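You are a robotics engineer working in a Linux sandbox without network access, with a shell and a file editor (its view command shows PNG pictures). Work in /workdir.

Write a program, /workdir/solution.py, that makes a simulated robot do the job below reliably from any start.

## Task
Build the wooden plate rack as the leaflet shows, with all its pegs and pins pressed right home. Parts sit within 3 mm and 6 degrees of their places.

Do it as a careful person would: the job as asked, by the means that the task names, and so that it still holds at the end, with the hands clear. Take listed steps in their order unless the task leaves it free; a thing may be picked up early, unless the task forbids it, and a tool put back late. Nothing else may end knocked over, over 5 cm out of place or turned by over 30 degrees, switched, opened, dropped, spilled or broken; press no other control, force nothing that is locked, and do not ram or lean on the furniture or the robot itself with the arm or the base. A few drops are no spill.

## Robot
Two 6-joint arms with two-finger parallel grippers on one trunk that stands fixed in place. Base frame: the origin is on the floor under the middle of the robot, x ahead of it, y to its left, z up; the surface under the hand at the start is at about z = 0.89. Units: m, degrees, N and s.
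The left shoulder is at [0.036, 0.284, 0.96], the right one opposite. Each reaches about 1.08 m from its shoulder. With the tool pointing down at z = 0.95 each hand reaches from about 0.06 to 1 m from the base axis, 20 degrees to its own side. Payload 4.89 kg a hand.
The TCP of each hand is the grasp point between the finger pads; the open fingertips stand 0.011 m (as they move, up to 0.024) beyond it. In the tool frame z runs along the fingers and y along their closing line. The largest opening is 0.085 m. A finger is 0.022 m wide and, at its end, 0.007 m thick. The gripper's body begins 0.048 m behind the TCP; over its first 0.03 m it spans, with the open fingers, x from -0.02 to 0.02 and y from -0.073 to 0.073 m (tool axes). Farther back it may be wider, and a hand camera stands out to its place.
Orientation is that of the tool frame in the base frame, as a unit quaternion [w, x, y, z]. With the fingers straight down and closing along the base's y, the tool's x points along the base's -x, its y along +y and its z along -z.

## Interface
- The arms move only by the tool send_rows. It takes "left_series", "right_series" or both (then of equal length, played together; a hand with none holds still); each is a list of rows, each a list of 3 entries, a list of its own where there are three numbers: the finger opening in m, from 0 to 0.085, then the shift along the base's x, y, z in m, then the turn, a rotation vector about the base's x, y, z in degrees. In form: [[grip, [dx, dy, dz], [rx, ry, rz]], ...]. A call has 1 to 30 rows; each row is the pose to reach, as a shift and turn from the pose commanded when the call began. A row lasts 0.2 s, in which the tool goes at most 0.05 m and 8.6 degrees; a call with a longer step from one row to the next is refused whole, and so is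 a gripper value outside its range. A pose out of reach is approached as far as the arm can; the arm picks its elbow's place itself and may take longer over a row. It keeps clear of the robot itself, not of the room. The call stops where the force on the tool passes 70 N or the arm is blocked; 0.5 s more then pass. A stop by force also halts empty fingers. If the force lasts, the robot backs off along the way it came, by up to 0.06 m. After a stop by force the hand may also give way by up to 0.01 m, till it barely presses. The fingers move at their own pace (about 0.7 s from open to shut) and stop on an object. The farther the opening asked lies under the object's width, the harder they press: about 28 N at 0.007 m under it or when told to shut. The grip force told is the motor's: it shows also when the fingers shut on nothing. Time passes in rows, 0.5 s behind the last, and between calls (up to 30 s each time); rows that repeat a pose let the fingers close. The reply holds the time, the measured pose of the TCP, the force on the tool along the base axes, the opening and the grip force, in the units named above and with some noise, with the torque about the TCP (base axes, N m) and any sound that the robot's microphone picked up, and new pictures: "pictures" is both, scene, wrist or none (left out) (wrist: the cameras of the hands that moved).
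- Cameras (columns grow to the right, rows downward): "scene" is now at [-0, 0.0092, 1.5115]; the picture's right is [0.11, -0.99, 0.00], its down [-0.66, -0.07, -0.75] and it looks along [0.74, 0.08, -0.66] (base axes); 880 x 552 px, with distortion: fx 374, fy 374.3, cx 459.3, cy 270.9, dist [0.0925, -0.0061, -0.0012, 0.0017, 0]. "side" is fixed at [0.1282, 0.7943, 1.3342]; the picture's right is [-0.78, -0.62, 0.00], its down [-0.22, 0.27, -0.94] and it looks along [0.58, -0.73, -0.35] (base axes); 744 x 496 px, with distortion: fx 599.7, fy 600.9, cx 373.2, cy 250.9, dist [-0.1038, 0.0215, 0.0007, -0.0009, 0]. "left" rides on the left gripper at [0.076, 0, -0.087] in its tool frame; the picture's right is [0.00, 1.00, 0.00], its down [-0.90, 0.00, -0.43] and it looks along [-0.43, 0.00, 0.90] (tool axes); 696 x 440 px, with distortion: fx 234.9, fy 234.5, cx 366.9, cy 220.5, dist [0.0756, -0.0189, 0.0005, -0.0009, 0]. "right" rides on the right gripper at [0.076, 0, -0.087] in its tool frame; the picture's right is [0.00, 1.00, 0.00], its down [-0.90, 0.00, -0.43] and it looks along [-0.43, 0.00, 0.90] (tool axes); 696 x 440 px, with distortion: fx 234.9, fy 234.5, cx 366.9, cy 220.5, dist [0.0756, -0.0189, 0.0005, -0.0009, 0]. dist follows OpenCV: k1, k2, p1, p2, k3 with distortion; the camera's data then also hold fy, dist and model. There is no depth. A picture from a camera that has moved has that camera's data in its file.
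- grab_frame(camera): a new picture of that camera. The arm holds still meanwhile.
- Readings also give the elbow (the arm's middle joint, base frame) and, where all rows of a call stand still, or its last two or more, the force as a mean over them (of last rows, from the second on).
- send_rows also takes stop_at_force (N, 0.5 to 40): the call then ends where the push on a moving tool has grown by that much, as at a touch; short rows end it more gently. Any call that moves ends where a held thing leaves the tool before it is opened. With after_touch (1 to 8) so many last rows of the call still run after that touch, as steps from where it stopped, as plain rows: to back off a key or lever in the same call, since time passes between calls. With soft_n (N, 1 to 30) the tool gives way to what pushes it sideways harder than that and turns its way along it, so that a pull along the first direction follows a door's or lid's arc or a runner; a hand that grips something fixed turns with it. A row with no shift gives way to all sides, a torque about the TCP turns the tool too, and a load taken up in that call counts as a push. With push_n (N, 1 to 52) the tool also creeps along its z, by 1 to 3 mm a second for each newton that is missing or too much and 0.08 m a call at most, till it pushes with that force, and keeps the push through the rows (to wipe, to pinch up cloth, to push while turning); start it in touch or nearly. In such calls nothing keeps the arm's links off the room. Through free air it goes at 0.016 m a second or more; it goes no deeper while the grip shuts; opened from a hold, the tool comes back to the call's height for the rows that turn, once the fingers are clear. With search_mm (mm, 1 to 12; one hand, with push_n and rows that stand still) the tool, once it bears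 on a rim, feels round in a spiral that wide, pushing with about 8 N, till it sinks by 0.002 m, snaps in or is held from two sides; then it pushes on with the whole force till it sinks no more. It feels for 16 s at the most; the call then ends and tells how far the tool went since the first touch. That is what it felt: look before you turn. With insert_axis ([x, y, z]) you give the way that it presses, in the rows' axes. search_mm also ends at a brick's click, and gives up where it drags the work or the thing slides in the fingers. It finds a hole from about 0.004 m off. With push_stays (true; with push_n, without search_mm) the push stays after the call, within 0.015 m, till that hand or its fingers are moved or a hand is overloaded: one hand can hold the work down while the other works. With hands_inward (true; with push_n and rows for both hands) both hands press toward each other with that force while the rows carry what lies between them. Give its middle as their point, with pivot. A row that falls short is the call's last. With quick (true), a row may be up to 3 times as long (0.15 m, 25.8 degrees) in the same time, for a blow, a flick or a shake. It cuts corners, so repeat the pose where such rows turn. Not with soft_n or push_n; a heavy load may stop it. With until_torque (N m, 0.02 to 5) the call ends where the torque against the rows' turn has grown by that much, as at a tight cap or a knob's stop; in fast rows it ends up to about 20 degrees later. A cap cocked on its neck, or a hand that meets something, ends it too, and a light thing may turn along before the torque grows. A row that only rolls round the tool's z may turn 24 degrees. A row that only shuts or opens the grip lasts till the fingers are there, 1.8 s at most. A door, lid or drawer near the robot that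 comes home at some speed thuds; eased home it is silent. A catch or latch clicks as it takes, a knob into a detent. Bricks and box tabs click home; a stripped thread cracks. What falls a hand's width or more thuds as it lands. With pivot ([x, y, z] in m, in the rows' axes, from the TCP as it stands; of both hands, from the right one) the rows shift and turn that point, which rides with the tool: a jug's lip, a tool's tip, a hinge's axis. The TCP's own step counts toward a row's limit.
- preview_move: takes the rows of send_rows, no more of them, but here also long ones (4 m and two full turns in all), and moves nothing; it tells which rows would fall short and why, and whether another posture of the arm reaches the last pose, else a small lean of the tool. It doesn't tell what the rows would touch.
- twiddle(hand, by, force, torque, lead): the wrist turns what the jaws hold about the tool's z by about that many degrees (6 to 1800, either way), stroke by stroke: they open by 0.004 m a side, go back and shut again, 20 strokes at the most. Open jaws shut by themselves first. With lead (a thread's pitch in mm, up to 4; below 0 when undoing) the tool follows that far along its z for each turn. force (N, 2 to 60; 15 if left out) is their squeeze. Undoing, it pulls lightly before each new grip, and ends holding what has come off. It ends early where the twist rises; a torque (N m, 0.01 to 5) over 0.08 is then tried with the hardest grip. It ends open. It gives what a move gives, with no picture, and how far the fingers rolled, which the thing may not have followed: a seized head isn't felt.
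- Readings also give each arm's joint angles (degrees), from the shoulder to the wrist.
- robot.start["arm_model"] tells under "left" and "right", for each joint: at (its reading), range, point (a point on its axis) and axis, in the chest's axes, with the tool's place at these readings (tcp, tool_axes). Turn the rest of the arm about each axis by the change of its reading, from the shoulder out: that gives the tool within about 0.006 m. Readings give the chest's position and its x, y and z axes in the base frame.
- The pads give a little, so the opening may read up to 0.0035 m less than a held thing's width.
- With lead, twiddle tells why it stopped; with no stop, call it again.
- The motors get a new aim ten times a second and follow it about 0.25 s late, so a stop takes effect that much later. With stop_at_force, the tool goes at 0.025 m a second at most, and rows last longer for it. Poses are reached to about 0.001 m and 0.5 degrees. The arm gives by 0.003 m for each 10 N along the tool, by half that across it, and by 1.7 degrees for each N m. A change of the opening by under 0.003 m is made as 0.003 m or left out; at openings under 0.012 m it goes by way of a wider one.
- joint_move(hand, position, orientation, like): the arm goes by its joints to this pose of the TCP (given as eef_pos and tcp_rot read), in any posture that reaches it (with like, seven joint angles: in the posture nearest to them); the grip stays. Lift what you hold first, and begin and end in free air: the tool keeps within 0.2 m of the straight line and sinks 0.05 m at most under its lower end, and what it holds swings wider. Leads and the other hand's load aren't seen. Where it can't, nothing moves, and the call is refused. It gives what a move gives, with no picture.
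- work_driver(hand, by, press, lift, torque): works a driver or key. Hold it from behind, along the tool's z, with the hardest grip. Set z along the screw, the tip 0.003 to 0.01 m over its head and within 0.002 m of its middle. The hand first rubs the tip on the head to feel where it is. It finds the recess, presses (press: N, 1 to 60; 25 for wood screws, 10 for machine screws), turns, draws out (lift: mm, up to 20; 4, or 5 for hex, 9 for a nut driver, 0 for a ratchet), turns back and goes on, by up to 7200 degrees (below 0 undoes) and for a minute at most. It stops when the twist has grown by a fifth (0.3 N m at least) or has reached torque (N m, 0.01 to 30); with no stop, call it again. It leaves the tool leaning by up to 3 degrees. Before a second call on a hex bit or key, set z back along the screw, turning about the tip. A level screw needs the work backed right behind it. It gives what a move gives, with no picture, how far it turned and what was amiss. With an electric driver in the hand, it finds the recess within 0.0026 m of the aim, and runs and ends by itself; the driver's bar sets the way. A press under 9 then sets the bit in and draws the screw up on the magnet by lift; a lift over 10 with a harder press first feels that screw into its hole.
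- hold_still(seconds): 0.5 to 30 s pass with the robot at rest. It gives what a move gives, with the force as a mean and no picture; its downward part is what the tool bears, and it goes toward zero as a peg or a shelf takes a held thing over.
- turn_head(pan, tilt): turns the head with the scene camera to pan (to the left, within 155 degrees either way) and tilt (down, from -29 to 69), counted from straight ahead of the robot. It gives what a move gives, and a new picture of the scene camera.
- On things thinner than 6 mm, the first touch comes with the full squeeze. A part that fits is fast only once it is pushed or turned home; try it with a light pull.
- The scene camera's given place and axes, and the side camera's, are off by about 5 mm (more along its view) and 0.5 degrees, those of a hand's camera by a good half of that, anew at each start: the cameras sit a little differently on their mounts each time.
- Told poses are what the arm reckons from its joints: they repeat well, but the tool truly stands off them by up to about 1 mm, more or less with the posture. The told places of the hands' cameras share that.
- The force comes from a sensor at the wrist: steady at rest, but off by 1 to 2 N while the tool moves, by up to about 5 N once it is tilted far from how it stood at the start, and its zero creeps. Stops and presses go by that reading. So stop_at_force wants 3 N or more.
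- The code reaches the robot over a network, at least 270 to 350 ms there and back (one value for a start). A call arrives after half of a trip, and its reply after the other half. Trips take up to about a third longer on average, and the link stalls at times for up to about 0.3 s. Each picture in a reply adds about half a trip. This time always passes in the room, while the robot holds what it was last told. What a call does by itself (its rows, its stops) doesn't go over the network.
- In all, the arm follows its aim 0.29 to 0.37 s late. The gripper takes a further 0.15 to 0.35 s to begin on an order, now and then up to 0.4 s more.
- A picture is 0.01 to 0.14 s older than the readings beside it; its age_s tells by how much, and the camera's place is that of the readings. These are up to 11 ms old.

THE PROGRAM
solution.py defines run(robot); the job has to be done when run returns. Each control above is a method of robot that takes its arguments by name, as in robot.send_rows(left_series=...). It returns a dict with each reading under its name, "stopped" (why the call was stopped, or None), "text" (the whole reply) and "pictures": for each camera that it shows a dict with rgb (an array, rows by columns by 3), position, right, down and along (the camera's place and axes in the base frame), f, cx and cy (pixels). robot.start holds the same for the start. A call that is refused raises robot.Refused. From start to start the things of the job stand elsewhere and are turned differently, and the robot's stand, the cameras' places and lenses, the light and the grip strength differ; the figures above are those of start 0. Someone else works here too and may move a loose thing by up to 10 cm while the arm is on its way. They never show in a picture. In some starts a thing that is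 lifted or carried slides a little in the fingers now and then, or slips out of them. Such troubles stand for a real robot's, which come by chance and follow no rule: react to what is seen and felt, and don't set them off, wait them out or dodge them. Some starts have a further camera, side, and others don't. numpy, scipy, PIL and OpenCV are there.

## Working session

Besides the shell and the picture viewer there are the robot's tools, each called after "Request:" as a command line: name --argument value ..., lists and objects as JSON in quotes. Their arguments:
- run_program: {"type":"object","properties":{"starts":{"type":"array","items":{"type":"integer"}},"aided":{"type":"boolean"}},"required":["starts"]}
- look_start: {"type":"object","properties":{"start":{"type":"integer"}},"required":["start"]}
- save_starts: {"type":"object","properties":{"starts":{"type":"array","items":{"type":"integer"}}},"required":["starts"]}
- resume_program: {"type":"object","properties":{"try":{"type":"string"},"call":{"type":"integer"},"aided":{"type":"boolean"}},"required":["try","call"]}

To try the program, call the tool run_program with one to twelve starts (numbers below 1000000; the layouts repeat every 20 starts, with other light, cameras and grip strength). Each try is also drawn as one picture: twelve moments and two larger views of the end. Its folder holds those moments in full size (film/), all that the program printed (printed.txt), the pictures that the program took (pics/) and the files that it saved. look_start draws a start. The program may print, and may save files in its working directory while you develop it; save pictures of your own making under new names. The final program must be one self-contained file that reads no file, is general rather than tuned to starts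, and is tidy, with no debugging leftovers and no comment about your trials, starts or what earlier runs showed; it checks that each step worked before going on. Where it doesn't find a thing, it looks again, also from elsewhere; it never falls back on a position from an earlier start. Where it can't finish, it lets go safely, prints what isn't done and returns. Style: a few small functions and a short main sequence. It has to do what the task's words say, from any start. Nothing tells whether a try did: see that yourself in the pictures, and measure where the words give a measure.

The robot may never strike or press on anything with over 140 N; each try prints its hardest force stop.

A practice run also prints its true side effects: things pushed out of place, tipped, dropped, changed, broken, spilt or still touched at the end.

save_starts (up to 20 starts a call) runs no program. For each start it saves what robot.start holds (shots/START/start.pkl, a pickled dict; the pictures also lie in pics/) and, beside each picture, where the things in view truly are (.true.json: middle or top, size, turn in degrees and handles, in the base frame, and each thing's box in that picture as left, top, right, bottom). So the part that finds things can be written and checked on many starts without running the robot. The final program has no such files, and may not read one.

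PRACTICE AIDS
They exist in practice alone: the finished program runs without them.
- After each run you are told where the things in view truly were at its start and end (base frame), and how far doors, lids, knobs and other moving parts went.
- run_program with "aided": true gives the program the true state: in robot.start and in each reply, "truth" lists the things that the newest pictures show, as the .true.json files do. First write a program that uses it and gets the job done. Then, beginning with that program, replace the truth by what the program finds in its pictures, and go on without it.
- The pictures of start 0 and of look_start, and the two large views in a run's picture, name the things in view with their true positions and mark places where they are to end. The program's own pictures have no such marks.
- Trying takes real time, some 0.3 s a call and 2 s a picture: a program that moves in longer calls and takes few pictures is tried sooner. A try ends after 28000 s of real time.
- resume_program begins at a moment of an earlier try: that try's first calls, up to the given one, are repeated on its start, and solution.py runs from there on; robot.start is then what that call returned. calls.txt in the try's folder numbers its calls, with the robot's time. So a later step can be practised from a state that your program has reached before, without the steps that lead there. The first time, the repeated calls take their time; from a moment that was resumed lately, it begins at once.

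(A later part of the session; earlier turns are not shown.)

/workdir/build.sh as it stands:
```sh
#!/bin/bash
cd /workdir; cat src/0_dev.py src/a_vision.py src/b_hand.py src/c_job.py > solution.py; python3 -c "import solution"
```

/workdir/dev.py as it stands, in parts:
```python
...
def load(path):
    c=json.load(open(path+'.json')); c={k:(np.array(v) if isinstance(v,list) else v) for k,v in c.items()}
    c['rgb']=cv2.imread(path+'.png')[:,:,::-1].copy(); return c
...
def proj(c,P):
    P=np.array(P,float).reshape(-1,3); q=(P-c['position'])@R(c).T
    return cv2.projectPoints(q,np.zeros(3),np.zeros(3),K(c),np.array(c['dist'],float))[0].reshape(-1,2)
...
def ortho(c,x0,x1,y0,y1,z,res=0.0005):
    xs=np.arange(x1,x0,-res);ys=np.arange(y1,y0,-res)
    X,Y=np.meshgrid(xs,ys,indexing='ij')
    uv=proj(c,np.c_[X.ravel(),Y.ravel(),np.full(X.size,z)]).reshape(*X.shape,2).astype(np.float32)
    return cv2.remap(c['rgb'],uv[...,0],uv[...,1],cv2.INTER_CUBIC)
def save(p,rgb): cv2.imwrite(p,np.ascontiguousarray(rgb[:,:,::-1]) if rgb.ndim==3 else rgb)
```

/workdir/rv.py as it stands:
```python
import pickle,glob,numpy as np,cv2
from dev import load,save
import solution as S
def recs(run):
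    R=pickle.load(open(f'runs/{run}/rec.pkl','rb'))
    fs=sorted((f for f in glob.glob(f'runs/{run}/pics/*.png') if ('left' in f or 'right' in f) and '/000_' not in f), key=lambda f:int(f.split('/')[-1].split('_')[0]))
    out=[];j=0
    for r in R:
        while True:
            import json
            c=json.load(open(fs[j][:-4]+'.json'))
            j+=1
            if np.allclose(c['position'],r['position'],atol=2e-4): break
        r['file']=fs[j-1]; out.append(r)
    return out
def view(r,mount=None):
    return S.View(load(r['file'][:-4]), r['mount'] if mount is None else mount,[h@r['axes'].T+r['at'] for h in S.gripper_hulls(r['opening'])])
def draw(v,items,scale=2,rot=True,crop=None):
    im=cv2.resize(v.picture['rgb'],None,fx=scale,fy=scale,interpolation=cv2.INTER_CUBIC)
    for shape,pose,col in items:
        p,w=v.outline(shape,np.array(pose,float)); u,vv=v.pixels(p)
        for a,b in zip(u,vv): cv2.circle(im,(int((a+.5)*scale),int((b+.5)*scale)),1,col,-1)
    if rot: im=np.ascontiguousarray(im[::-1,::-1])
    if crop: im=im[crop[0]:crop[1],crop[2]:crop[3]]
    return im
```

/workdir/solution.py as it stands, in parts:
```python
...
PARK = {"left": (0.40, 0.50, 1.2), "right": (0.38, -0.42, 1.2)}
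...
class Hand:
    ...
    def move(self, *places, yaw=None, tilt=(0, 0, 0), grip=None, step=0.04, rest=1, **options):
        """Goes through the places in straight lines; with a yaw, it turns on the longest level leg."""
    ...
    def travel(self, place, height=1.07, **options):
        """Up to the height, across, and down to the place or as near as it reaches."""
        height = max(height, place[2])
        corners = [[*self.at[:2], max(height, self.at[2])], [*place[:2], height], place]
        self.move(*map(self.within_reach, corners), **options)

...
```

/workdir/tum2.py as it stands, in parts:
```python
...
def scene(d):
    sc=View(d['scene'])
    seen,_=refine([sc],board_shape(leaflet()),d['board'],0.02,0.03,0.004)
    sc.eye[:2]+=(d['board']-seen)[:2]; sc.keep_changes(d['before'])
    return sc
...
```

View /workdir/t.png

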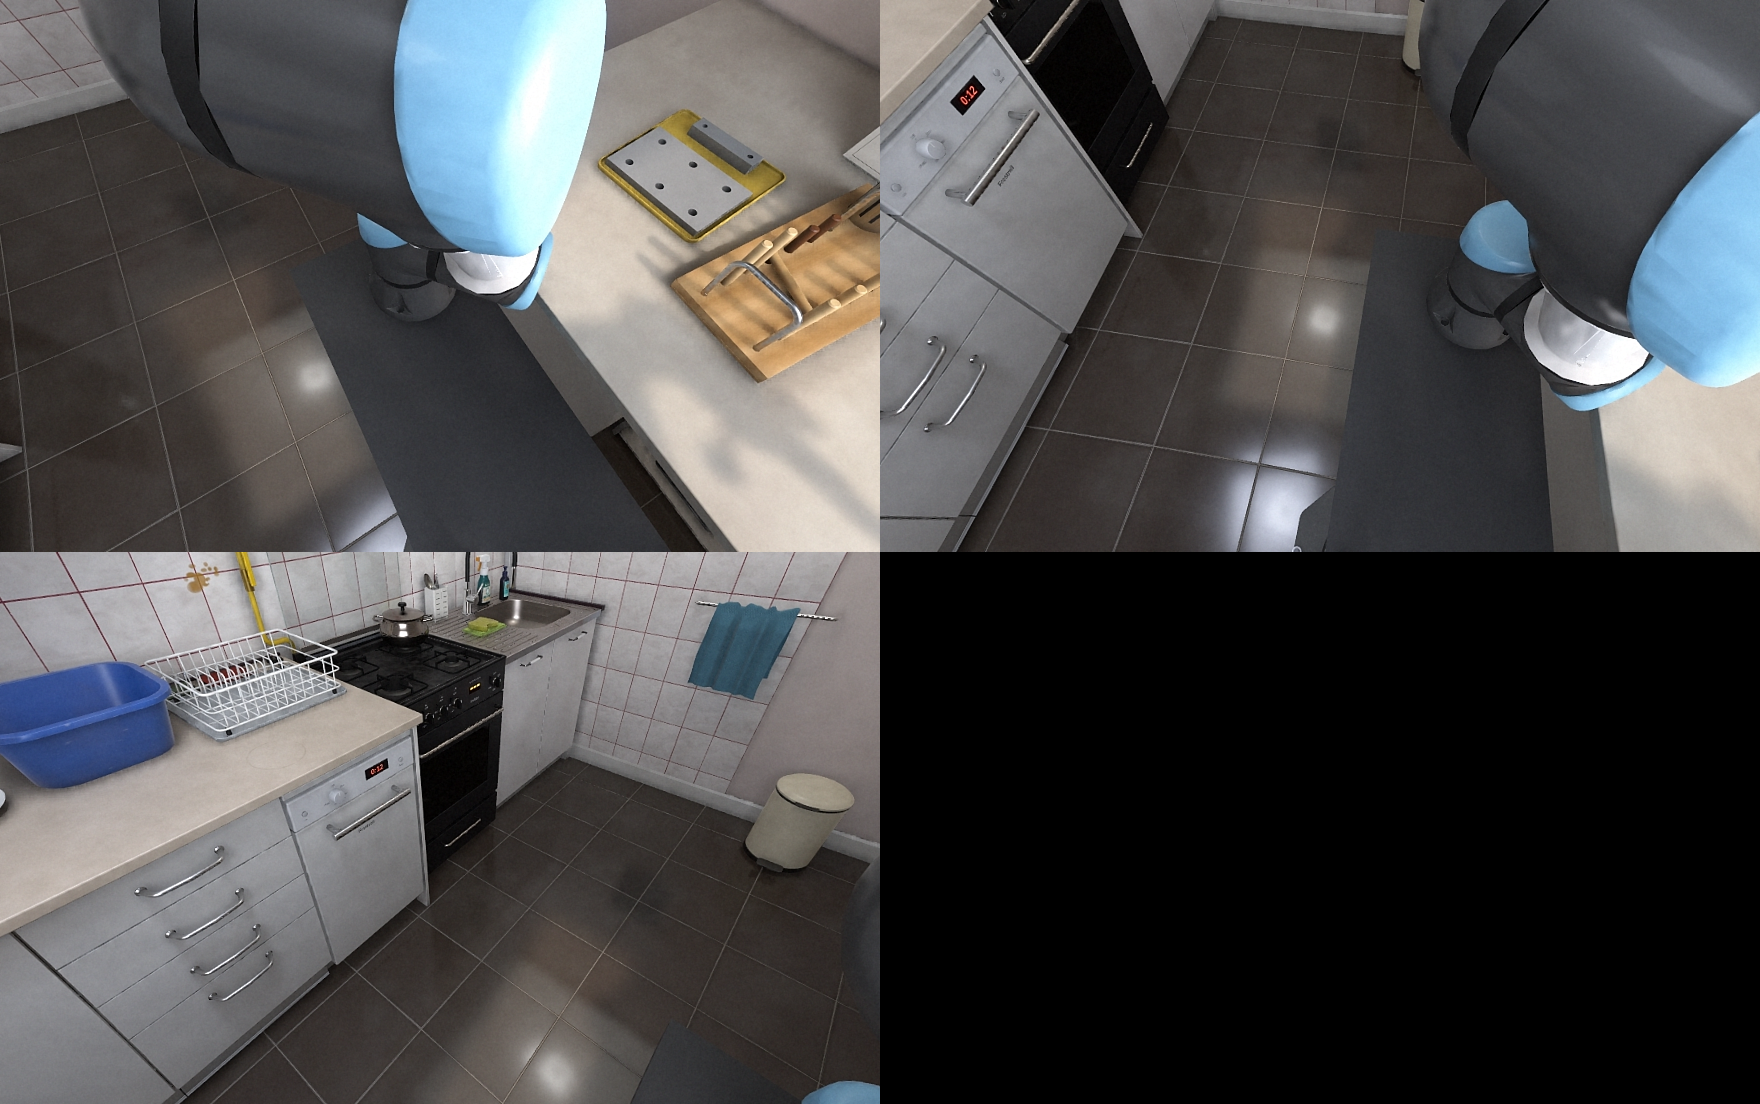

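```bash
cd /workdir; cat dev.py | head -40; ls shots | tr '\n' ' '; python3 - <<'EOF'
import pickle,numpy as np,glob,json
np.set_printoptions(precision=3,suppress=True)
s=pickle.load(open('shots/12/start.pkl','rb'))
for side in ('left','right'):
    m=s['arm_model'][side]
    for k,v in m.items(): print(side,k,np.array(v))
for i in range(20):
    t=json.load(open(glob.glob(f'shots/{i}/pics/*scene.true.json')[0]))
    t=t if isinstance(t,list) else t.get('things',t)
    print(i,[ (x['name'][:9],x.get('centre')) for x in t if 'pot' in x['name'] or 'board' in x['name'] or 'leaf' in x['name'] or 'hoop' in x['name']])
EOF
```

```text
import json,pickle,numpy as np,cv2
def load(path):
    c=json.load(open(path+'.json')); c={k:(np.array(v) if isinstance(v,list) else v) for k,v in c.items()}
    c['rgb']=cv2.imread(path+'.png')[:,:,::-1].copy(); return c
def K(c): return np.array([[c['f'],0,c['cx']],[0,c.get('fy',c['f']),c['cy']],[0,0,1]])
def R(c): return np.array([c['right'],c['down'],c['along']])
def rays(c,uv):
    p=cv2.undistortPoints(np.array(uv,float).reshape(-1,1,2),K(c),np.array(c['dist'],float)).reshape(-1,2)
    d=np.c_[p,np.ones(len(p))]@R(c); return d/np.linalg.norm(d,axis=1)[:,None]
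def proj(c,P):
    P=np.array(P,float).reshape(-1,3); q=(P-c['position'])@R(c).T
    return cv2.projectPoints(q,np.zeros(3),np.zeros(3),K(c),np.array(c['dist'],float))[0].reshape(-1,2)
def onz(c,uv,z):
    d=rays(c,uv); return c['position']+d*((z-c['position'][2])/d[:,2])[:,None]
def tri(obs):
    A=np.zeros((3,3));b=np.zeros(3)
    for c,uv in obs:
        d=rays(c,[uv])[0];M=np.eye(3)-np.outer(d,d);A+=M;b+=M@c['position']
    return np.linalg.solve(A,b)
def ortho(c,x0,x1,y0,y1,z,res=0.0005):
    xs=np.arange(x1,x0,-res);ys=np.arange(y1,y0,-res)
    X,Y=np.meshgrid(xs,ys,indexing='ij')
    uv=proj(c,np.c_[X.ravel(),Y.ravel(),np.full(X.size,z)]).reshape(*X.shape,2).astype(np.float32)
    return cv2.remap(c['rgb'],uv[...,0],uv[...,1],cv2.INTER_CUBIC)
def save(p,rgb): cv2.imwrite(p,np.ascontiguousarray(rgb[:,:,::-1]) if rgb.ndim==3 else rgb)
0 1 10 11 12 13 14 15 16 17 18 19 2 3 4 5 6 7 8 9 left at [12.58  3.09  0.   82.21 85.29 89.98 12.65]
left range [[-170.  170.]
 [ -95.  112.]
 [   0.    0.]
 [   2.  164.]
 [ -66.  273.]
 [-170.  170.]
 [-175.  175.]]
left point [[0.06  0.42  0.   ]
 [0.03  0.285 0.   ]
 [0.03  0.285 0.   ]
 [0.081 0.408 0.424]
 [0.462 0.323 0.457]
 [0.434 0.199 0.457]
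 [0.532 0.177 0.356]]
left axis [[ 0.     0.    -1.   ]
 [ 0.218  0.976  0.   ]
 [ 0.     0.     0.   ]
 [ 0.218  0.976  0.   ]
 [-0.218 -0.976  0.   ]
 [ 0.976 -0.218 -0.   ]
 [ 0.     0.     1.   ]]
left slides [False False False False False False False]
left tcp [0.532 0.177 0.214]
left tool_axes [[-1.    -0.001  0.   ]
 [-0.001  1.    -0.   ]
 [-0.    -0.    -1.   ]]
right at [ 5.97 -3.52  0.   86.74 83.22 90.06  5.87]
right range [[-170.  170.]
 [ -95.  112.]
 [   0.    0.]
 [   2.  164.]
 [ -66.  273.]
 [-170.  170.]
 [-175.  175.]]
right point [[ 0.06  -0.42   0.   ]
 [ 0.046 -0.283  0.   ]
 [ 0.046 -0.283  0.   ]
 [ 0.033 -0.416  0.424]
 [ 0.42  -0.375  0.47 ]
 [ 0.407 -0.249  0.47 ]
 [ 0.507 -0.239  0.37 ]]
right axis [[ 0.     0.     1.   ]
 [-0.104  0.995  0.   ]
 [ 0.     0.     0.   ]
 [-0.104  0.995  0.   ]
 [ 0.104 -0.995  0.   ]
 [-0.995 -0.104 -0.   ]
 [ 0.    -0.001 -1.   ]]
right slides [False False False False False False False]
right tcp [ 0.507 -0.239  0.229]
right tool_axes [[-1.    -0.002 -0.   ]
 [-0.002  1.    -0.001]
 [ 0.    -0.001 -1.   ]]
0 [('plate rac', [0.68, 0.107, 0.902]), ('steel hoo', [0.785, 0.433, 0.952]), ('steel hoo', [0.81, -0.195, 0.951]), ('steel spo', [0.798, -0.33, 0.941])]
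1 [('plate rac', [0.505, 0.096, 0.902]), ('steel hoo', [0.63, 0.409, 0.952]), ('steel hoo', [0.66, -0.195, 0.951]), ('steel spo', [0.648, -0.33, 0.941])]
2 [('plate rac', [0.609, -0.042, 0.902]), ('steel hoo', [0.74, 0.26, 0.952]), ('steel hoo', [0.76, -0.345, 0.951]), ('steel spo', [0.748, -0.48, 0.941])]
3 [('plate rac', [0.592, -0.051, 0.902]), ('steel hoo', [0.732, 0.36, 0.952]), ('steel hoo', [0.76, -0.295, 0.951]), ('steel spo', [0.748, -0.43, 0.941])]
4 [('plate rac', [0.54, 0.097, 0.902]), ('steel hoo', [0.683, 0.373, 0.952]), ('steel hoo', [0.71, -0.245, 0.951]), ('steel spo', [0.698, -0.38, 0.941])]
5 [('plate rac', [0.495, 0.027, 0.902]), ('steel hoo', [0.637, 0.348, 0.952]), ('steel hoo', [0.66, -0.295, 0.951]), ('steel spo', [0.648, -0.43, 0.941])]
6 [('plate rac', [0.615, 0.158, 0.902]), ('steel hoo', [0.698, 0.394, 0.952]), ('steel hoo', [0.71, -0.245, 0.951]), ('steel spo', [0.698, -0.38, 0.941])]
7 [('plate rac', [0.505, 0.09, 0.902]), ('steel hoo', [0.644, 0.352, 0.952]), ('steel hoo', [0.66, -0.245, 0.951]), ('steel spo', [0.648, -0.38, 0.941])]
8 [('plate rac', [0.575, 0.013, 0.902]), ('steel hoo', [0.672, 0.361, 0.952]), ('steel hoo', [0.71, -0.295, 0.951]), ('steel spo', [0.698, -0.43, 0.941])]
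9 [('plate rac', [0.541, 0.02, 0.902]), ('steel hoo', [0.645, 0.344, 0.952]), ('steel hoo', [0.66, -0.295, 0.951]), ('steel spo', [0.648, -0.43, 0.941])]
10 [('plate rac', [0.596, -0.004, 0.902]), ('steel hoo', [0.737, 0.277, 0.952]), ('steel hoo', [0.76, -0.345, 0.951]), ('steel spo', [0.748, -0.48, 0.941])]
11 [('plate rac', [0.625, 0.127, 0.902]), ('steel hoo', [0.741, 0.435, 0.952]), ('steel hoo', [0.76, -0.195, 0.951]), ('steel spo', [0.748, -0.33, 0.941])]
12 [('plate rac', [0.541, 0.085, 0.902]), ('steel hoo', [0.621, 0.329, 0.952]), ('steel hoo', [0.66, -0.295, 0.951]), ('steel spo', [0.648, -0.43, 0.941])]
13 [('plate rac', [0.558, 0.057, 0.902]), ('steel hoo', [0.677, 0.369, 0.952]), ('steel hoo', [0.71, -0.245, 0.951]), ('steel spo', [0.698, -0.38, 0.941])]
14 [('plate rac', [0.513, 0.007, 0.902]), ('steel hoo', [0.652, 0.351, 0.952]), ('steel hoo', [0.66, -0.295, 0.951]), ('steel spo', [0.648, -0.43, 0.941])]
15 [('plate rac', [0.604, 0.124, 0.902]), ('steel hoo', [0.705, 0.441, 0.952]), ('steel hoo', [0.71, -0.195, 0.951]), ('steel spo', [0.698, -0.33, 0.941])]
16 [('plate rac', [0.631, 0.137, 0.902]), ('steel hoo', [0.751, 0.429, 0.952]), ('steel hoo', [0.76, -0.195, 0.951]), ('steel spo', [0.748, -0.33, 0.941])]
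17 [('plate rac', [0.519, 0.173, 0.902]), ('steel hoo', [0.649, 0.455, 0.952]), ('steel hoo', [0.66, -0.195, 0.951]), ('steel spo', [0.648, -0.33, 0.941])]
18 [('plate rac', [0.584, 0.024, 0.902]), ('steel hoo', [0.71, 0.396, 0.952]), ('steel hoo', [0.71, -0.245, 0.951]), ('steel spo', [0.698, -0.38, 0.941])]
19 [('plate rac', [0.604, 0.059, 0.902]), ('steel hoo', [0.688, 0.373, 0.952]), ('steel hoo', [0.71, -0.245, 0.951]), ('steel spo', [0.698, -0.38, 0.941])]
```

```bash
cd /workdir; python3 - <<'EOF'
import glob,numpy as np,cv2
from dev import *
f=sorted(glob.glob('runs/018_start12/pics/*scene.png'),key=lambda f:int(f.split('/')[-1].split('_')[0]))[1][:-4]
c=load(f)
o=ortho(c,0.1,1.2,-0.8,0.9,0.89,0.0015)
for x in np.arange(0.1,1.2,0.1): cv2.line(o,(0,int((1.2-x)/0.0015)),(o.shape[1],int((1.2-x)/0.0015)),(255,0,0),1); cv2.putText(o,'%.1f'%x,(0,int((1.2-x)/0.0015)),0,0.5,(255,255,0))
for y in np.arange(-0.8,0.9,0.1): cv2.line(o,(int((0.9-y)/0.0015),0),(int((0.9-y)/0.0015),o.shape[0]),(255,0,0),1); cv2.putText(o,'%.1f'%y,(int((0.9-y)/0.0015),12),0,0.5,(255,255,0))
save('t.png',o)
EOF
```

```text
(no output)
```

View /workdir/t.png

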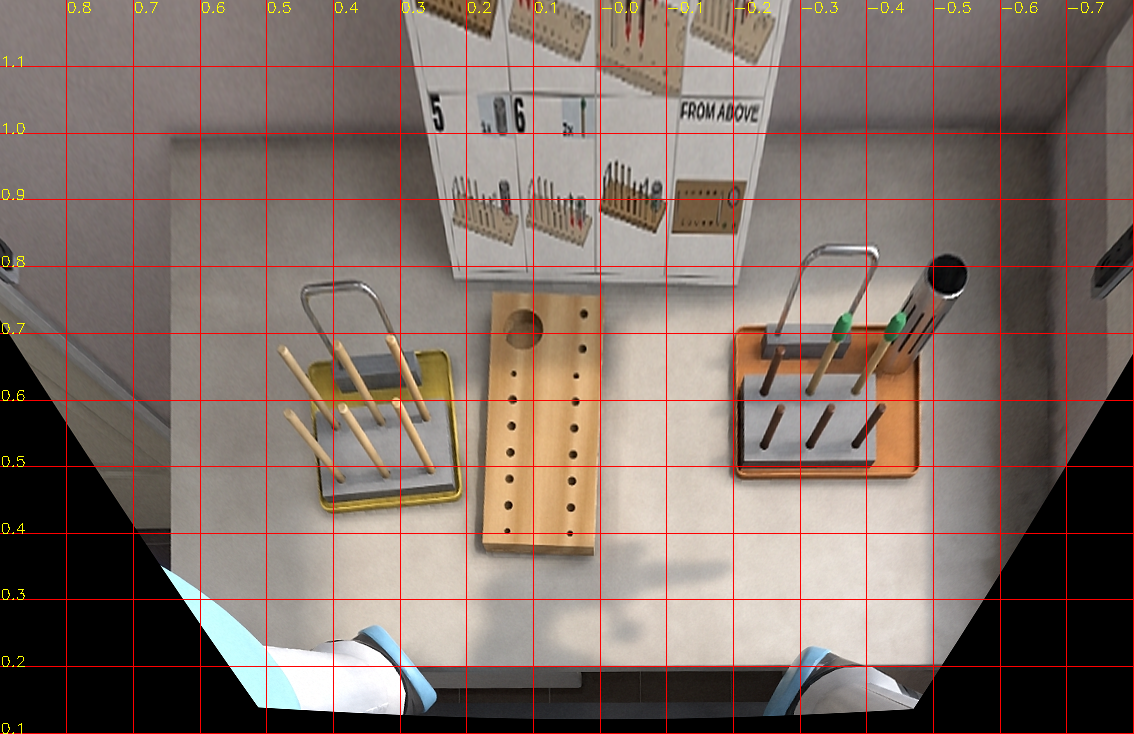

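```bash
cd /workdir; awk '$2>2270 && $2<2350' runs/018_start15/calls.txt | grep -v preview | tr '\n' ';'; python3 - <<'EOF'
import pickle,numpy as np
from rv import recs
from PIL import Image
R=recs('018_start15')
L=[r for r in R if 2280<r['t']<2350]
for r in L: print(r['tag'],r['side'],r['at'].round(3),r['t'],r['file'])
W=Image.new('RGB',(696*2,440*2))
for i,r in enumerate(L[-4:]): W.paste(Image.open(r['file']),(696*(i%2),440*(i//2)))
W.save('t.png')
EOF
ls runs/018_start15/film
```

```text
1314 2329.1 s send_rows;1315 2330.5 s send_rows;1316 2331.9 s send_rows;1317 2333.7 s send_rows;1318 2337.0 s send_rows;1319 2338.2 s send_rows;1320 2341.0 s send_rows;1321 2341.3 s grab_frame;1322 2343.3 s send_rows;1323 2344.4 s send_rows;1324 2348.0 s send_rows;1325 2349.4 s turn_head;pick green-tipped pin right [ 0.587 -0.195  1.07 ] 2341.0 runs/018_start15/pics/1374_right.png
00_0s.png
01_104s.png
02_257s.png
03_556s.png
04_839s.png
05_1178s.png
06_1719s.png
07_1921s.png
08_2246s.png
09_2557s.png
10_2888s.png
11_3197s.png
```

```bash
cd /workdir; awk '$2>2225 && $2<2335' runs/018_start15/calls.txt | grep -c preview;  awk '$2>2225 && $2<2335' runs/018_start15/calls.txt | grep -v preview | tr '\n' ';'; python3 - <<'EOF'
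from PIL import Image
import glob
fs=sorted(glob.glob('runs/018_start15/pics/*.png'),key=lambda f:int(f.split('/')[-1].split('_')[0]))
i=fs.index('runs/018_start15/pics/1374_right.png')
print(fs[i-2:i+3])
W=Image.new('RGB',(696*2,440))
for j,f in enumerate(fs[i:i+2]): W.paste(Image.open(f).resize((696,440)),(696*j,0))
W.save('t.png')
EOF
```

```text
176
1110 2225.1 s send_rows;1111 2226.5 s send_rows;1112 2228.3 s send_rows;1113 2232.3 s send_rows;1114 2234.3 s send_rows;1115 2236.8 s send_rows;1116 2237.2 s grab_frame;1117 2239.0 s send_rows;1118 2239.3 s grab_frame;1119 2241.0 s send_rows;1120 2244.2 s send_rows;1121 2245.5 s turn_head;1122 2248.0 s send_rows;1123 2251.6 s send_rows;1124 2252.1 s grab_frame;1125 2253.8 s send_rows;1126 2254.2 s grab_frame;1127 2255.7 s send_rows;1128 2256.1 s grab_frame;1129 2259.4 s send_rows;1130 2260.8 s send_rows;1131 2261.1 s grab_frame;1132 2262.9 s send_rows;1133 2263.2 s grab_frame;1134 2264.8 s send_rows;1135 2265.1 s grab_frame;1136 2268.7 s send_rows;1137 2269.9 s send_rows;1314 2329.1 s send_rows;1315 2330.5 s send_rows;1316 2331.9 s send_rows;1317 2333.7 s send_rows;['runs/018_start15/pics/1186_right.png', 'runs/018_start15/pics/1188_right.png', 'runs/018_start15/pics/1374_right.png', 'runs/018_start15/pics/1378_scene.png', 'runs/018_start15/pics/1381_right.png']
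```

View /workdir/t.png

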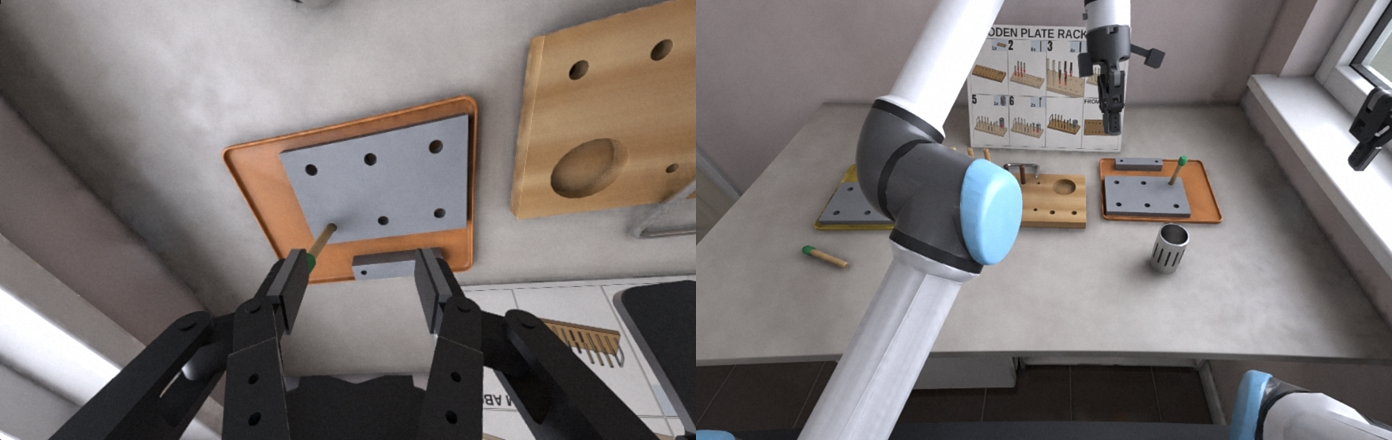

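```bash
cd /workdir; ./build.sh; cat >> solution.py <<'EOF'

def run(robot):
    robot.start['arm_model'] = {s: {'point': [[0.06, y, 0]]} for s, y in (('left', 0.42), ('right', -0.42))}
    print(robot.start['text'])
    h = Hand(robot, 'left')
    class R:
        def __getattr__(s, k): return getattr(robot, k)
        def send_rows(s, **kw):
            r = robot.send_rows(**kw); print('>>', kw['left_series'][-1]); print('\n'.join(l for l in r['text'].split('\n') if not l.startswith(('right', 'chest', 'head', 'left_f', 'left_m', 'left_g')))); return r
    h.robot = R()
    h.move(h.at + [0, 0, 0.005])
    h.travel(PARK['left'], 1.15, yaw=0)
    h.travel(PARK['left'], 1.15, yaw=0)
EOF
```

```text
(no output)
```

Request:
resume_program --try "018_start15" --call 1314 --aided true

```text
start 15: the program ran to its end; ended at 2334 s after 3 calls; force stops 0; side effects: none; picture: runs/021_start15/film.png
truly, at the start (base frame, m): plate rack board middle [0.604, 0.124, 0.902], turned -92.0 degrees; steel hoop middle [0.705, 0.441, 0.952], turned 1.0 degrees; steel hoop middle [0.71, -0.195, 0.951], turned 0.0 degrees; steel spoon pot middle [0.698, -0.33, 0.941], turned -90.0 degrees; long peg middle [0.552, 0.506, 0.951], turned -89.0 degrees; long peg middle [0.553, 0.44, 0.951], turned -89.0 degrees; long peg middle [0.553, 0.374, 0.951], turned -89.0 degrees; long peg middle [0.629, 0.506, 0.951], turned -89.0 degrees; long peg middle [0.63, 0.44, 0.951], turned -89.0 degrees; long peg middle [0.63, 0.374, 0.951], turned -89.0 degrees; short peg middle [0.558, -0.134, 0.929], turned -90.0 degrees; short peg middle [0.558, -0.2, 0.929], turned -90.0 degrees; short peg middle [0.558, -0.266, 0.929], turned -90.0 degrees; short peg middle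 [0.635, -0.134, 0.929], turned -90.0 degrees; green-tipped pin middle [0.635, -0.2, 0.946], turned -90.0 degrees; green-tipped pin middle [0.635, -0.266, 0.946], turned -90.0 degrees
truly, at the end (base frame, m): plate rack board middle [0.604, 0.124, 0.902], turned -92.0 degrees; steel hoop middle [0.609, 0.285, 0.957], turned -92.0 degrees; steel hoop middle [0.694, 0.108, 0.915], turned -2.0 degrees; steel spoon pot middle [0.427, -0.211, 0.937], turned 12.0 degrees; long peg middle [0.563, 0.25, 0.956], turned -52.0 degrees; long peg middle [0.653, 0.247, 0.956], turned -2.0 degrees; long peg middle [0.561, 0.212, 0.956], turned 41.0 degrees; long peg middle [0.651, 0.209, 0.956], turned -2.0 degrees; long peg middle [0.56, 0.174, 0.956], turned -2.0 degrees; long peg middle [0.65, 0.172, 0.956], turned -2.0 degrees; short peg middle [0.559, 0.136, 0.934], turned -2.0 degrees; short peg middle [0.649, 0.133, 0.934], turned 2.0 degrees; short peg middle [0.558, 0.098, 0.934], turned -1.0 degrees; short peg middle [0.648, 0.095, 0.934], turned -38.0 degrees; green-tipped pin middle [0.439, 0.483, 0.898], turned -34.0 degrees; green-tipped pin middle [0.646, -0.272, 0.946], turned -91.0 degrees
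time_s: 2329.1
left_eef_pos: [0.5606, -0.1048, 1.0964]
left_tcp_rot: [-0.163, -0.668, 0.711, 0.148]
left_ft_force: [-0.1, 22.6, 16.1]
left_mean force: [-0.2, 22.37, 16.59]
left_ft_torque: [-1.27, -0.18, 0.12]
left_gripper_width: 0.0345
left_finger_force: 2.1
left_joint angles: [31.2, 48.8, 0.0, 24.6, 51.4, 76.8, 115.1]
left_elbow: [0.3301, 0.248, 1.2401]
right_eef_pos: [0.5135, -0.1734, 1.0909]
right_tcp_rot: [-0.019, 0.443, 0.896, -0.014]
right_ft_force: [0.6, -21.6, -16.1]
right_mean force: [0.54, -21.16, -16.4]
right_ft_torque: [0.16, 0.89, -1.18]
right_gripper_width: 0.0824
right_finger_force: 0.1
right_joint angles: [13.4, 2.8, 0.0, 94.1, 94.1, 89.8, 65.9]
right_elbow: [0.079, -0.4081, 1.3841]
left joints allow a turn about the tool's z of: [290.0, -50.0]
chest position: [-0.0, 0.0001, 0.9597]
chest axes: [[1.0, 0.0, 0.0], [0.0, 1.0, 0.0], [0.0, 0.0, 1.0]]
head pan, tilt: [-0.1, 46.9]
>> [0.085, [0.0, 0.0, 0.004999999999999893], [0.0, 0.0, 0.0]]
time_s: 2331.2
left_eef_pos: [0.5628, -0.1038, 1.0948]
left_tcp_rot: [-0.167, -0.666, 0.711, 0.154]
left_joint angles: [31.0, 50.1, 0.0, 22.3, 49.6, 76.6, 114.6]
left_elbow: [0.3357, 0.2459, 1.232]
left joints allow a turn about the tool's z of: [290.0, -50.0]
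>> [0.085, [-0.16279999999999994, 0.6038, 0.10519999999999996], [-19.566723288772003, -21.218459670291733, -84.61972539170233]]
time_s: 2332.4
left_eef_pos: [0.5638, -0.1068, 1.1222]
left_tcp_rot: [-0.165, -0.666, 0.711, 0.152]
left_joint angles: [31.2, 58.4, 0.0, 1.7, 37.6, 76.8, 114.8]
left_elbow: [0.3661, 0.2259, 1.183]
left hand out of reach, approached as far as the arm can: row 1 (row 1: joint 3 at its end (1 is at the shoulder); short by 0.007 m and 0.0 degrees)
left joints allow a turn about the tool's z of: [290.0, -50.0]
>> [0.085, [-0.16379999999999995, 0.6068, 0.07779999999999987], [-19.321555114757345, -20.974056539045815, -84.65891912123945]]
time_s: 2333.6
left_eef_pos: [0.5615, -0.1059, 1.125]
left_tcp_rot: [-0.166, -0.667, 0.71, 0.154]
left_joint angles: [31.2, 58.3, 0.0, 1.5, 37.1, 76.7, 114.9]
left_elbow: [0.366, 0.227, 1.1841]
left hand out of reach, approached as far as the arm can: row 1 (row 1: joint 3 at its end (1 is at the shoulder); short by 0.036 m and 0.0 degrees)
left joints allow a turn about the tool's z of: [290.0, -50.0]
```

```bash
cd /workdir; ./build.sh; cat runs/021_start15/printed.txt | cut -c1-400
```

```text
time_s: 2329.1
left_eef_pos: [0.5606, -0.1048, 1.0964]
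left_tcp_rot: [-0.163, -0.668, 0.711, 0.148]
left_ft_force: [-0.1, 22.6, 16.1]
left_mean force: [-0.2, 22.37, 16.59]
left_ft_torque: [-1.27, -0.18, 0.12]
left_gripper_width: 0.0345
left_finger_force: 2.1
left_joint angles: [31.2, 48.8, 0.0, 24.6, 51.4, 76.8, 115.1]
left_elbow: [0.3301, 0.248, 1.2401]
right_eef_pos: [0.5135, -0.1734, 1.0909]
right_tcp_rot: [-0.019, 0.443, 0.896, -0.014]
right_ft_force: [0.6, -21.6, -16.1]
right_mean force: [0.54, -21.16, -16.4]
right_ft_torque: [0.16, 0.89, -1.18]
right_gripper_width: 0.0824
right_finger_force: 0.1
right_joint angles: [13.4, 2.8, 0.0, 94.1, 94.1, 89.8, 65.9]
right_elbow: [0.079, -0.4081, 1.3841]
left joints allow a turn about the tool's z of: [290.0, -50.0]
chest position: [-0.0, 0.0001, 0.9597]
chest axes: [[1.0, 0.0, 0.0], [0.0, 1.0, 0.0], [0.0, 0.0, 1.0]]
head pan, tilt: [-0.1, 46.9]
>> [0.085, [0.0, 0.0, 0.004999999999999893], [0.0, 0.0, 0.0]]
time_s: 2331.2
left_eef_pos: [0.5628, -0.1038, 1.0948]
left_tcp_rot: [-0.167, -0.666, 0.711, 0.154]
left_joint angles: [31.0, 50.1, 0.0, 22.3, 49.6, 76.6, 114.6]
left_elbow: [0.3357, 0.2459, 1.232]
left joints allow a turn about the tool's z of: [290.0, -50.0]
>> [0.085, [-0.16279999999999994, 0.6038, 0.10519999999999996], [-19.566723288772003, -21.218459670291733, -84.61972539170233]]
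time_s: 2332.4
left_eef_pos: [0.5638, -0.1068, 1.1222]
left_tcp_rot: [-0.165, -0.666, 0.711, 0.152]
left_joint angles: [31.2, 58.4, 0.0, 1.7, 37.6, 76.8, 114.8]
left_elbow: [0.3661, 0.2259, 1.183]
left hand out of reach, approached as far as the arm can: row 1 (row 1: joint 3 at its end (1 is at the shoulder); short by 0.007 m and 0.0 degrees)
left joints allow a turn about the tool's z of: [290.0, -50.0]
>> [0.085, [-0.16379999999999995, 0.6068, 0.07779999999999987], [-19.321555114757345, -20.974056539045815, -84.65891912123945]]
time_s: 2333.6
left_eef_pos: [0.5615, -0.1059, 1.125]
left_tcp_rot: [-0.166, -0.667, 0.71, 0.154]
left_joint angles: [31.2, 58.3, 0.0, 1.5, 37.1, 76.7, 114.9]
left_elbow: [0.366, 0.227, 1.1841]
left hand out of reach, approached as far as the arm can: row 1 (row 1: joint 3 at its end (1 is at the shoulder); short by 0.036 m and 0.0 degrees)
left joints allow a turn about the tool's z of: [290.0, -50.0]
```

```bash
cd /workdir; python3 - <<'EOF'
import glob,numpy as np,cv2
from dev import *
from rv import recs
def scenes(run): return sorted(glob.glob(f'runs/{run}/pics/*scene.png'),key=lambda f:int(f.split('/')[-1].split('_')[0]))
num=lambda f:int(f.split('/')[-1].split('_')[0])
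rows=[]
for run,t,P in (('018_start11',645.6,(0.614,0.01,0.908)),('018_start8',851.6,(0.613,-0.181,0.896)),('018_start0',824.4,(0.628,-0.086,0.925))):
    R=recs(run); r=[r for r in R if r['t']>t and r['tag']=='round'][0]
    S=[f for f in scenes(run) if num(f)<num(r['file'])][-2:]
    row=[]
    for f in S:
        c=load(f[:-4]); u,v=proj(c,[P])[0].astype(int)
        row.append(cv2.resize(c['rgb'][v-45:v+45,u-70:u+70],None,fx=4,fy=4,interpolation=cv2.INTER_CUBIC))
    c=load(r['file'][:-4]); row.append(cv2.resize(c['rgb'],(570,360)))
    rows.append(np.hstack(row))
save('t.png',np.vstack(rows))
EOF
```

```text
(no output)
```

View /workdir/t.png

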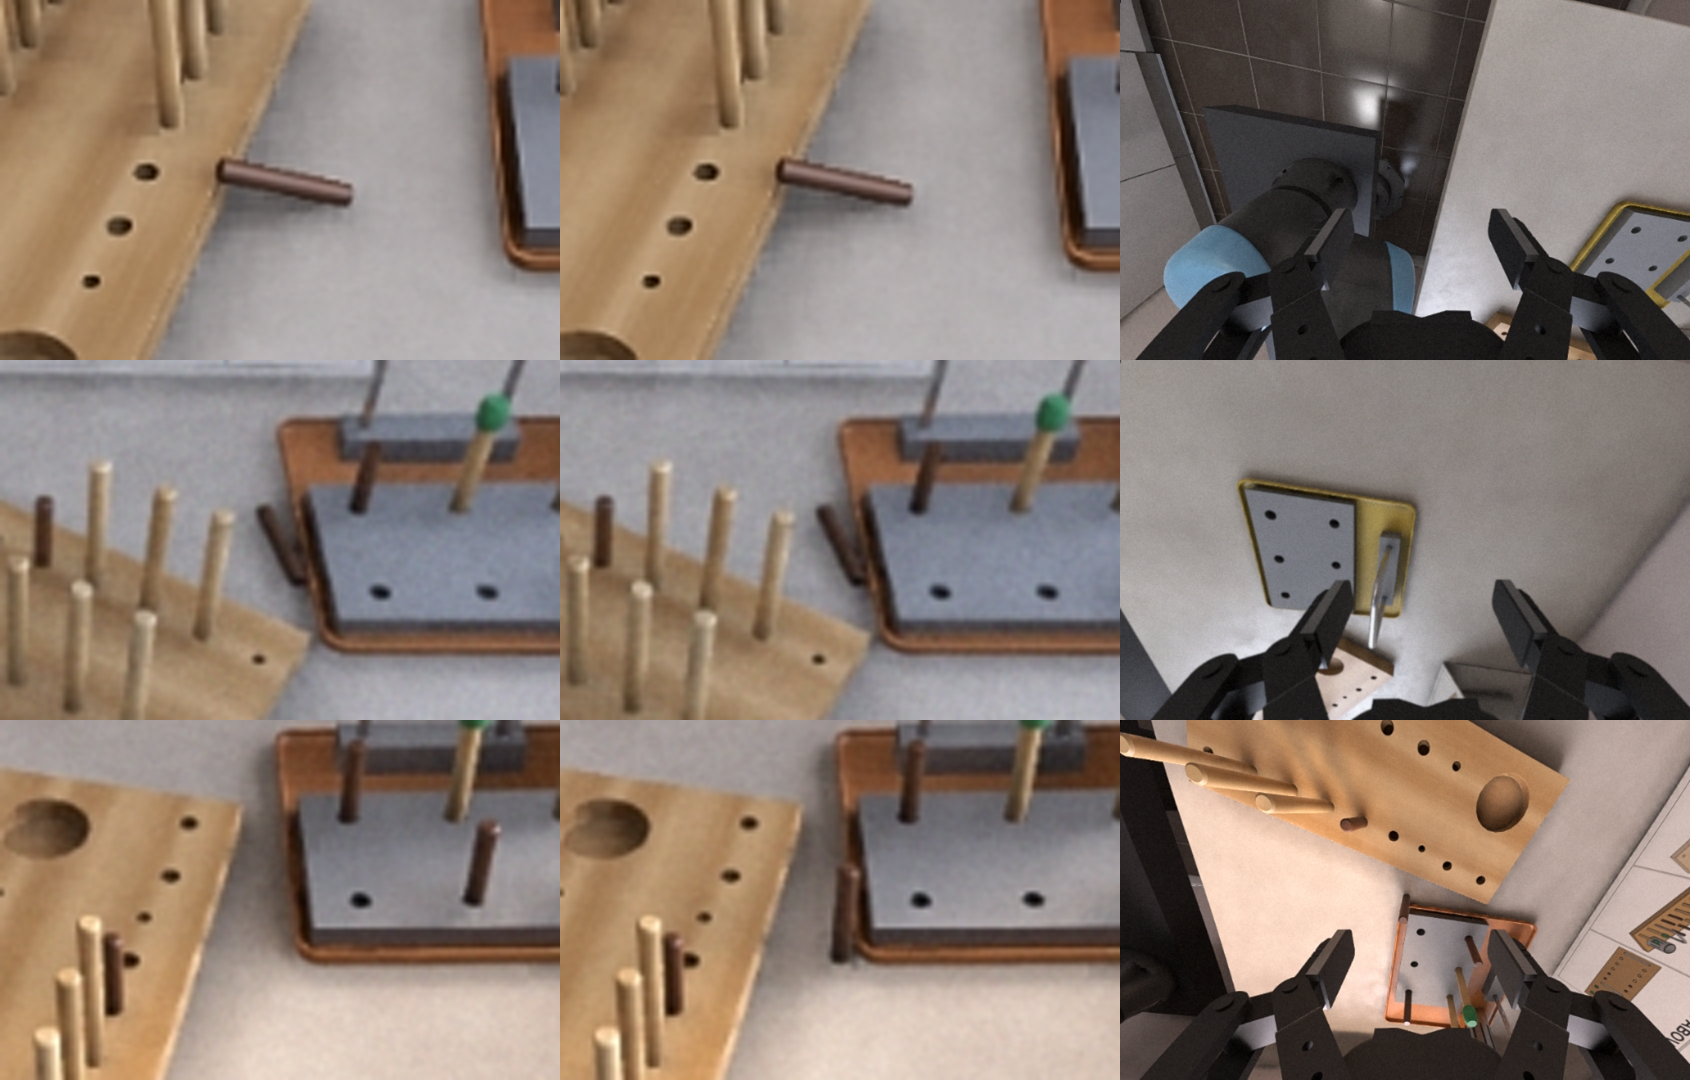

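```bash
cd /workdir; grep -A12 "DROP 6 short" runs/018_start11/log.txt | cut -c1-150; grep -A12 "DROP 7 short peg 0.37" runs/018_start8/log.txt | cut -c1-150;  grep -A22 "pass \[-37.6" runs/018_start15/log.txt | cut -c1-150; cat lg.py
```

```text
DROP 6 short peg 0.39 645.6
   note right  ['heard: thud'] [641.9, 148.1, 1087.2] 0.0423 649.1
  board [1.6, 0.3] -0.04 0.33 0.41 
  RETRY
  board [-1.3, -0.3] 0.09 0.30 0.44 
drag left [-10.0, -5.0, 0.0] w 0.0168
  board [-0.2, 1.6] 0.28 0.38 0.50 
short peg tray [-0.1, 0.1] 0.1 0.37 part [0, 0] 0.17 slack [0.7, 1.0, 0.0]
short peg tray [-0.0, -0.3] -0.1 0.38 part [0, 0] 0.17 slack [0.6, 0.4, 0.0]
  TRUE [614.0, 10.0, 908.0] 68
  seek True [529.1, 490.4, 928.0] [-0.13  0.98  0.12] 0.04
  seek True [544.2, 503.0, 919.3] [0.01 1.   0.06] 0.02
  seek False [591.5, -139.5, 908.3] [-0.01  1.    0.1 ] 0.21
DROP 7 short peg 0.37 851.6
   note right  ['heard: thud'] [523.5, 15.7, 1087.4] 0.0429 855.2
  board [0.2, 0.1] -0.04 0.34 0.38 
  RETRY
  board [-2.9, 0.0] -0.21 0.26 0.42 
drag left [-10.0, 0.0, 0.0] w 0.0171
  board [3.8, -0.7] 0.95 0.38 0.46 MOVED
short peg tray [0.3, 0.1] 0.0 0.40 part [0, 0] 0.17 slack [1.0, 0.9, 0.0]
short peg tray [-0.1, 0.2] -0.1 0.40 part [0, 0] 0.17 slack [0.9, 1.1, 0.0]
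  TRUE [613.0, -181.0, 896.0] 90
  seek True [691.0, 370.6, 914.7] [-0.02  1.    0.01] 0.03
  seek True [690.2, 375.1, 917.0] [-0.03  1.    0.04] 0.03
  seek False [542.8, -287.2, 907.4] [ 0.01 -1.    0.  ] 0.16
  pass [-37.6, 0.6, 7.2] 0.056 [-0.7, 0.8, 1.6] 0.0557
  board [-1.9, 0.0] 0.75 0.11 0.29 
  tip [2.1, -0.0, 75.0] 0.23 0.23 far [0.0, 0.0] hole [-0.1, -0.2] 0.43
  touch True -2.5 [0.0, 0.7, 0.3]
  tip [1.5, -0.2, 77.5] 0.24 0.24 far [0.0, 0.0] hole [-0.0, 0.1] 0.44
  in 5.5 xy [-0.0, 0.5] [0.7, 2.9, -0.4] True
  pushed 6.9 [0.1, 4.4, 0.6]
  RETRY
  board [-0.1, 0.1] 0.12 0.11 0.28 
  tip [2.7, 0.1, 77.5] 0.23 0.23 far [0.0, 0.0] hole [-0.2, 0.3] 0.46
  touch True -0.4 [0.4, 0.9, -0.6]
  tip [2.6, 0.0, 77.9] 0.24 0.24 far [0.0, 0.0] hole [-0.0, -0.1] 0.44
  in 7.2 xy [-0.1, 1.4] [-0.1, 3.2, 0.1] True
  pushed 8.4 [0.4, 3.6, -0.3]
  RETRY
  board [1.1, 0.1] -0.48 0.12 0.28 
  tip [4.2, -0.2, 77.9] 0.22 0.22 far [0.0, 0.0] hole [0.2, -0.1] 0.47
  touch True -0.2 [-0.5, 1.1, -0.3]
  tip [3.6, -0.1, 78.1] 0.22 0.22 far [0.0, 0.0] hole [-0.1, 0.1] 0.46
  in 7.1 xy [0.3, 1.0] [0.1, 1.8, -0.9] True
  pushed 8.2 [-0.3, 3.8, -0.3]
  RETRY
  board [-0.3, -0.4] 0.1 0.11 0.26 
import sys,glob,re
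for f in sorted(glob.glob(f'runs/{sys.argv[1]}*/log.txt')):
    L=open(f).read().split('\n'); blocks=[]; cur=[]
    for l in L:
        if l.startswith('DROP'): cur=[l]
        else: cur.append(l)
        if l.startswith(('RECOVERED','TROUBLE')): blocks.append(cur); cur=[]
    print('==',f[5:-8],' '.join((b[0].split()[2][:4] if b[0].startswith('DROP') else '?')+':'+str(sum(x.startswith('  grip') for x in b))+('' if b[-1].startswith('REC') else 'X') for b in blocks))
    for b in blocks:
        if b[-1].startswith('TROUBLE') and len(sys.argv)>2:
            k=[l[:125] for l in b if l.startswith(('DROP','  TRUE','  grip','  took','  pass','  snag','  set','TROUBLE','  seek','   note','  touch','  in ')) and 'snap' not in l and 'thud' not in l]
            k=[l for i,l in enumerate(k) if not(l.startswith('  seek') and i+1<len(k) and k[i+1][:10]==l[:10])]
            n=int(sys.argv[2]); print('\n'.join(k if len(k)<=n+3 else k[:n]+['  ...']+k[-2:]))
```

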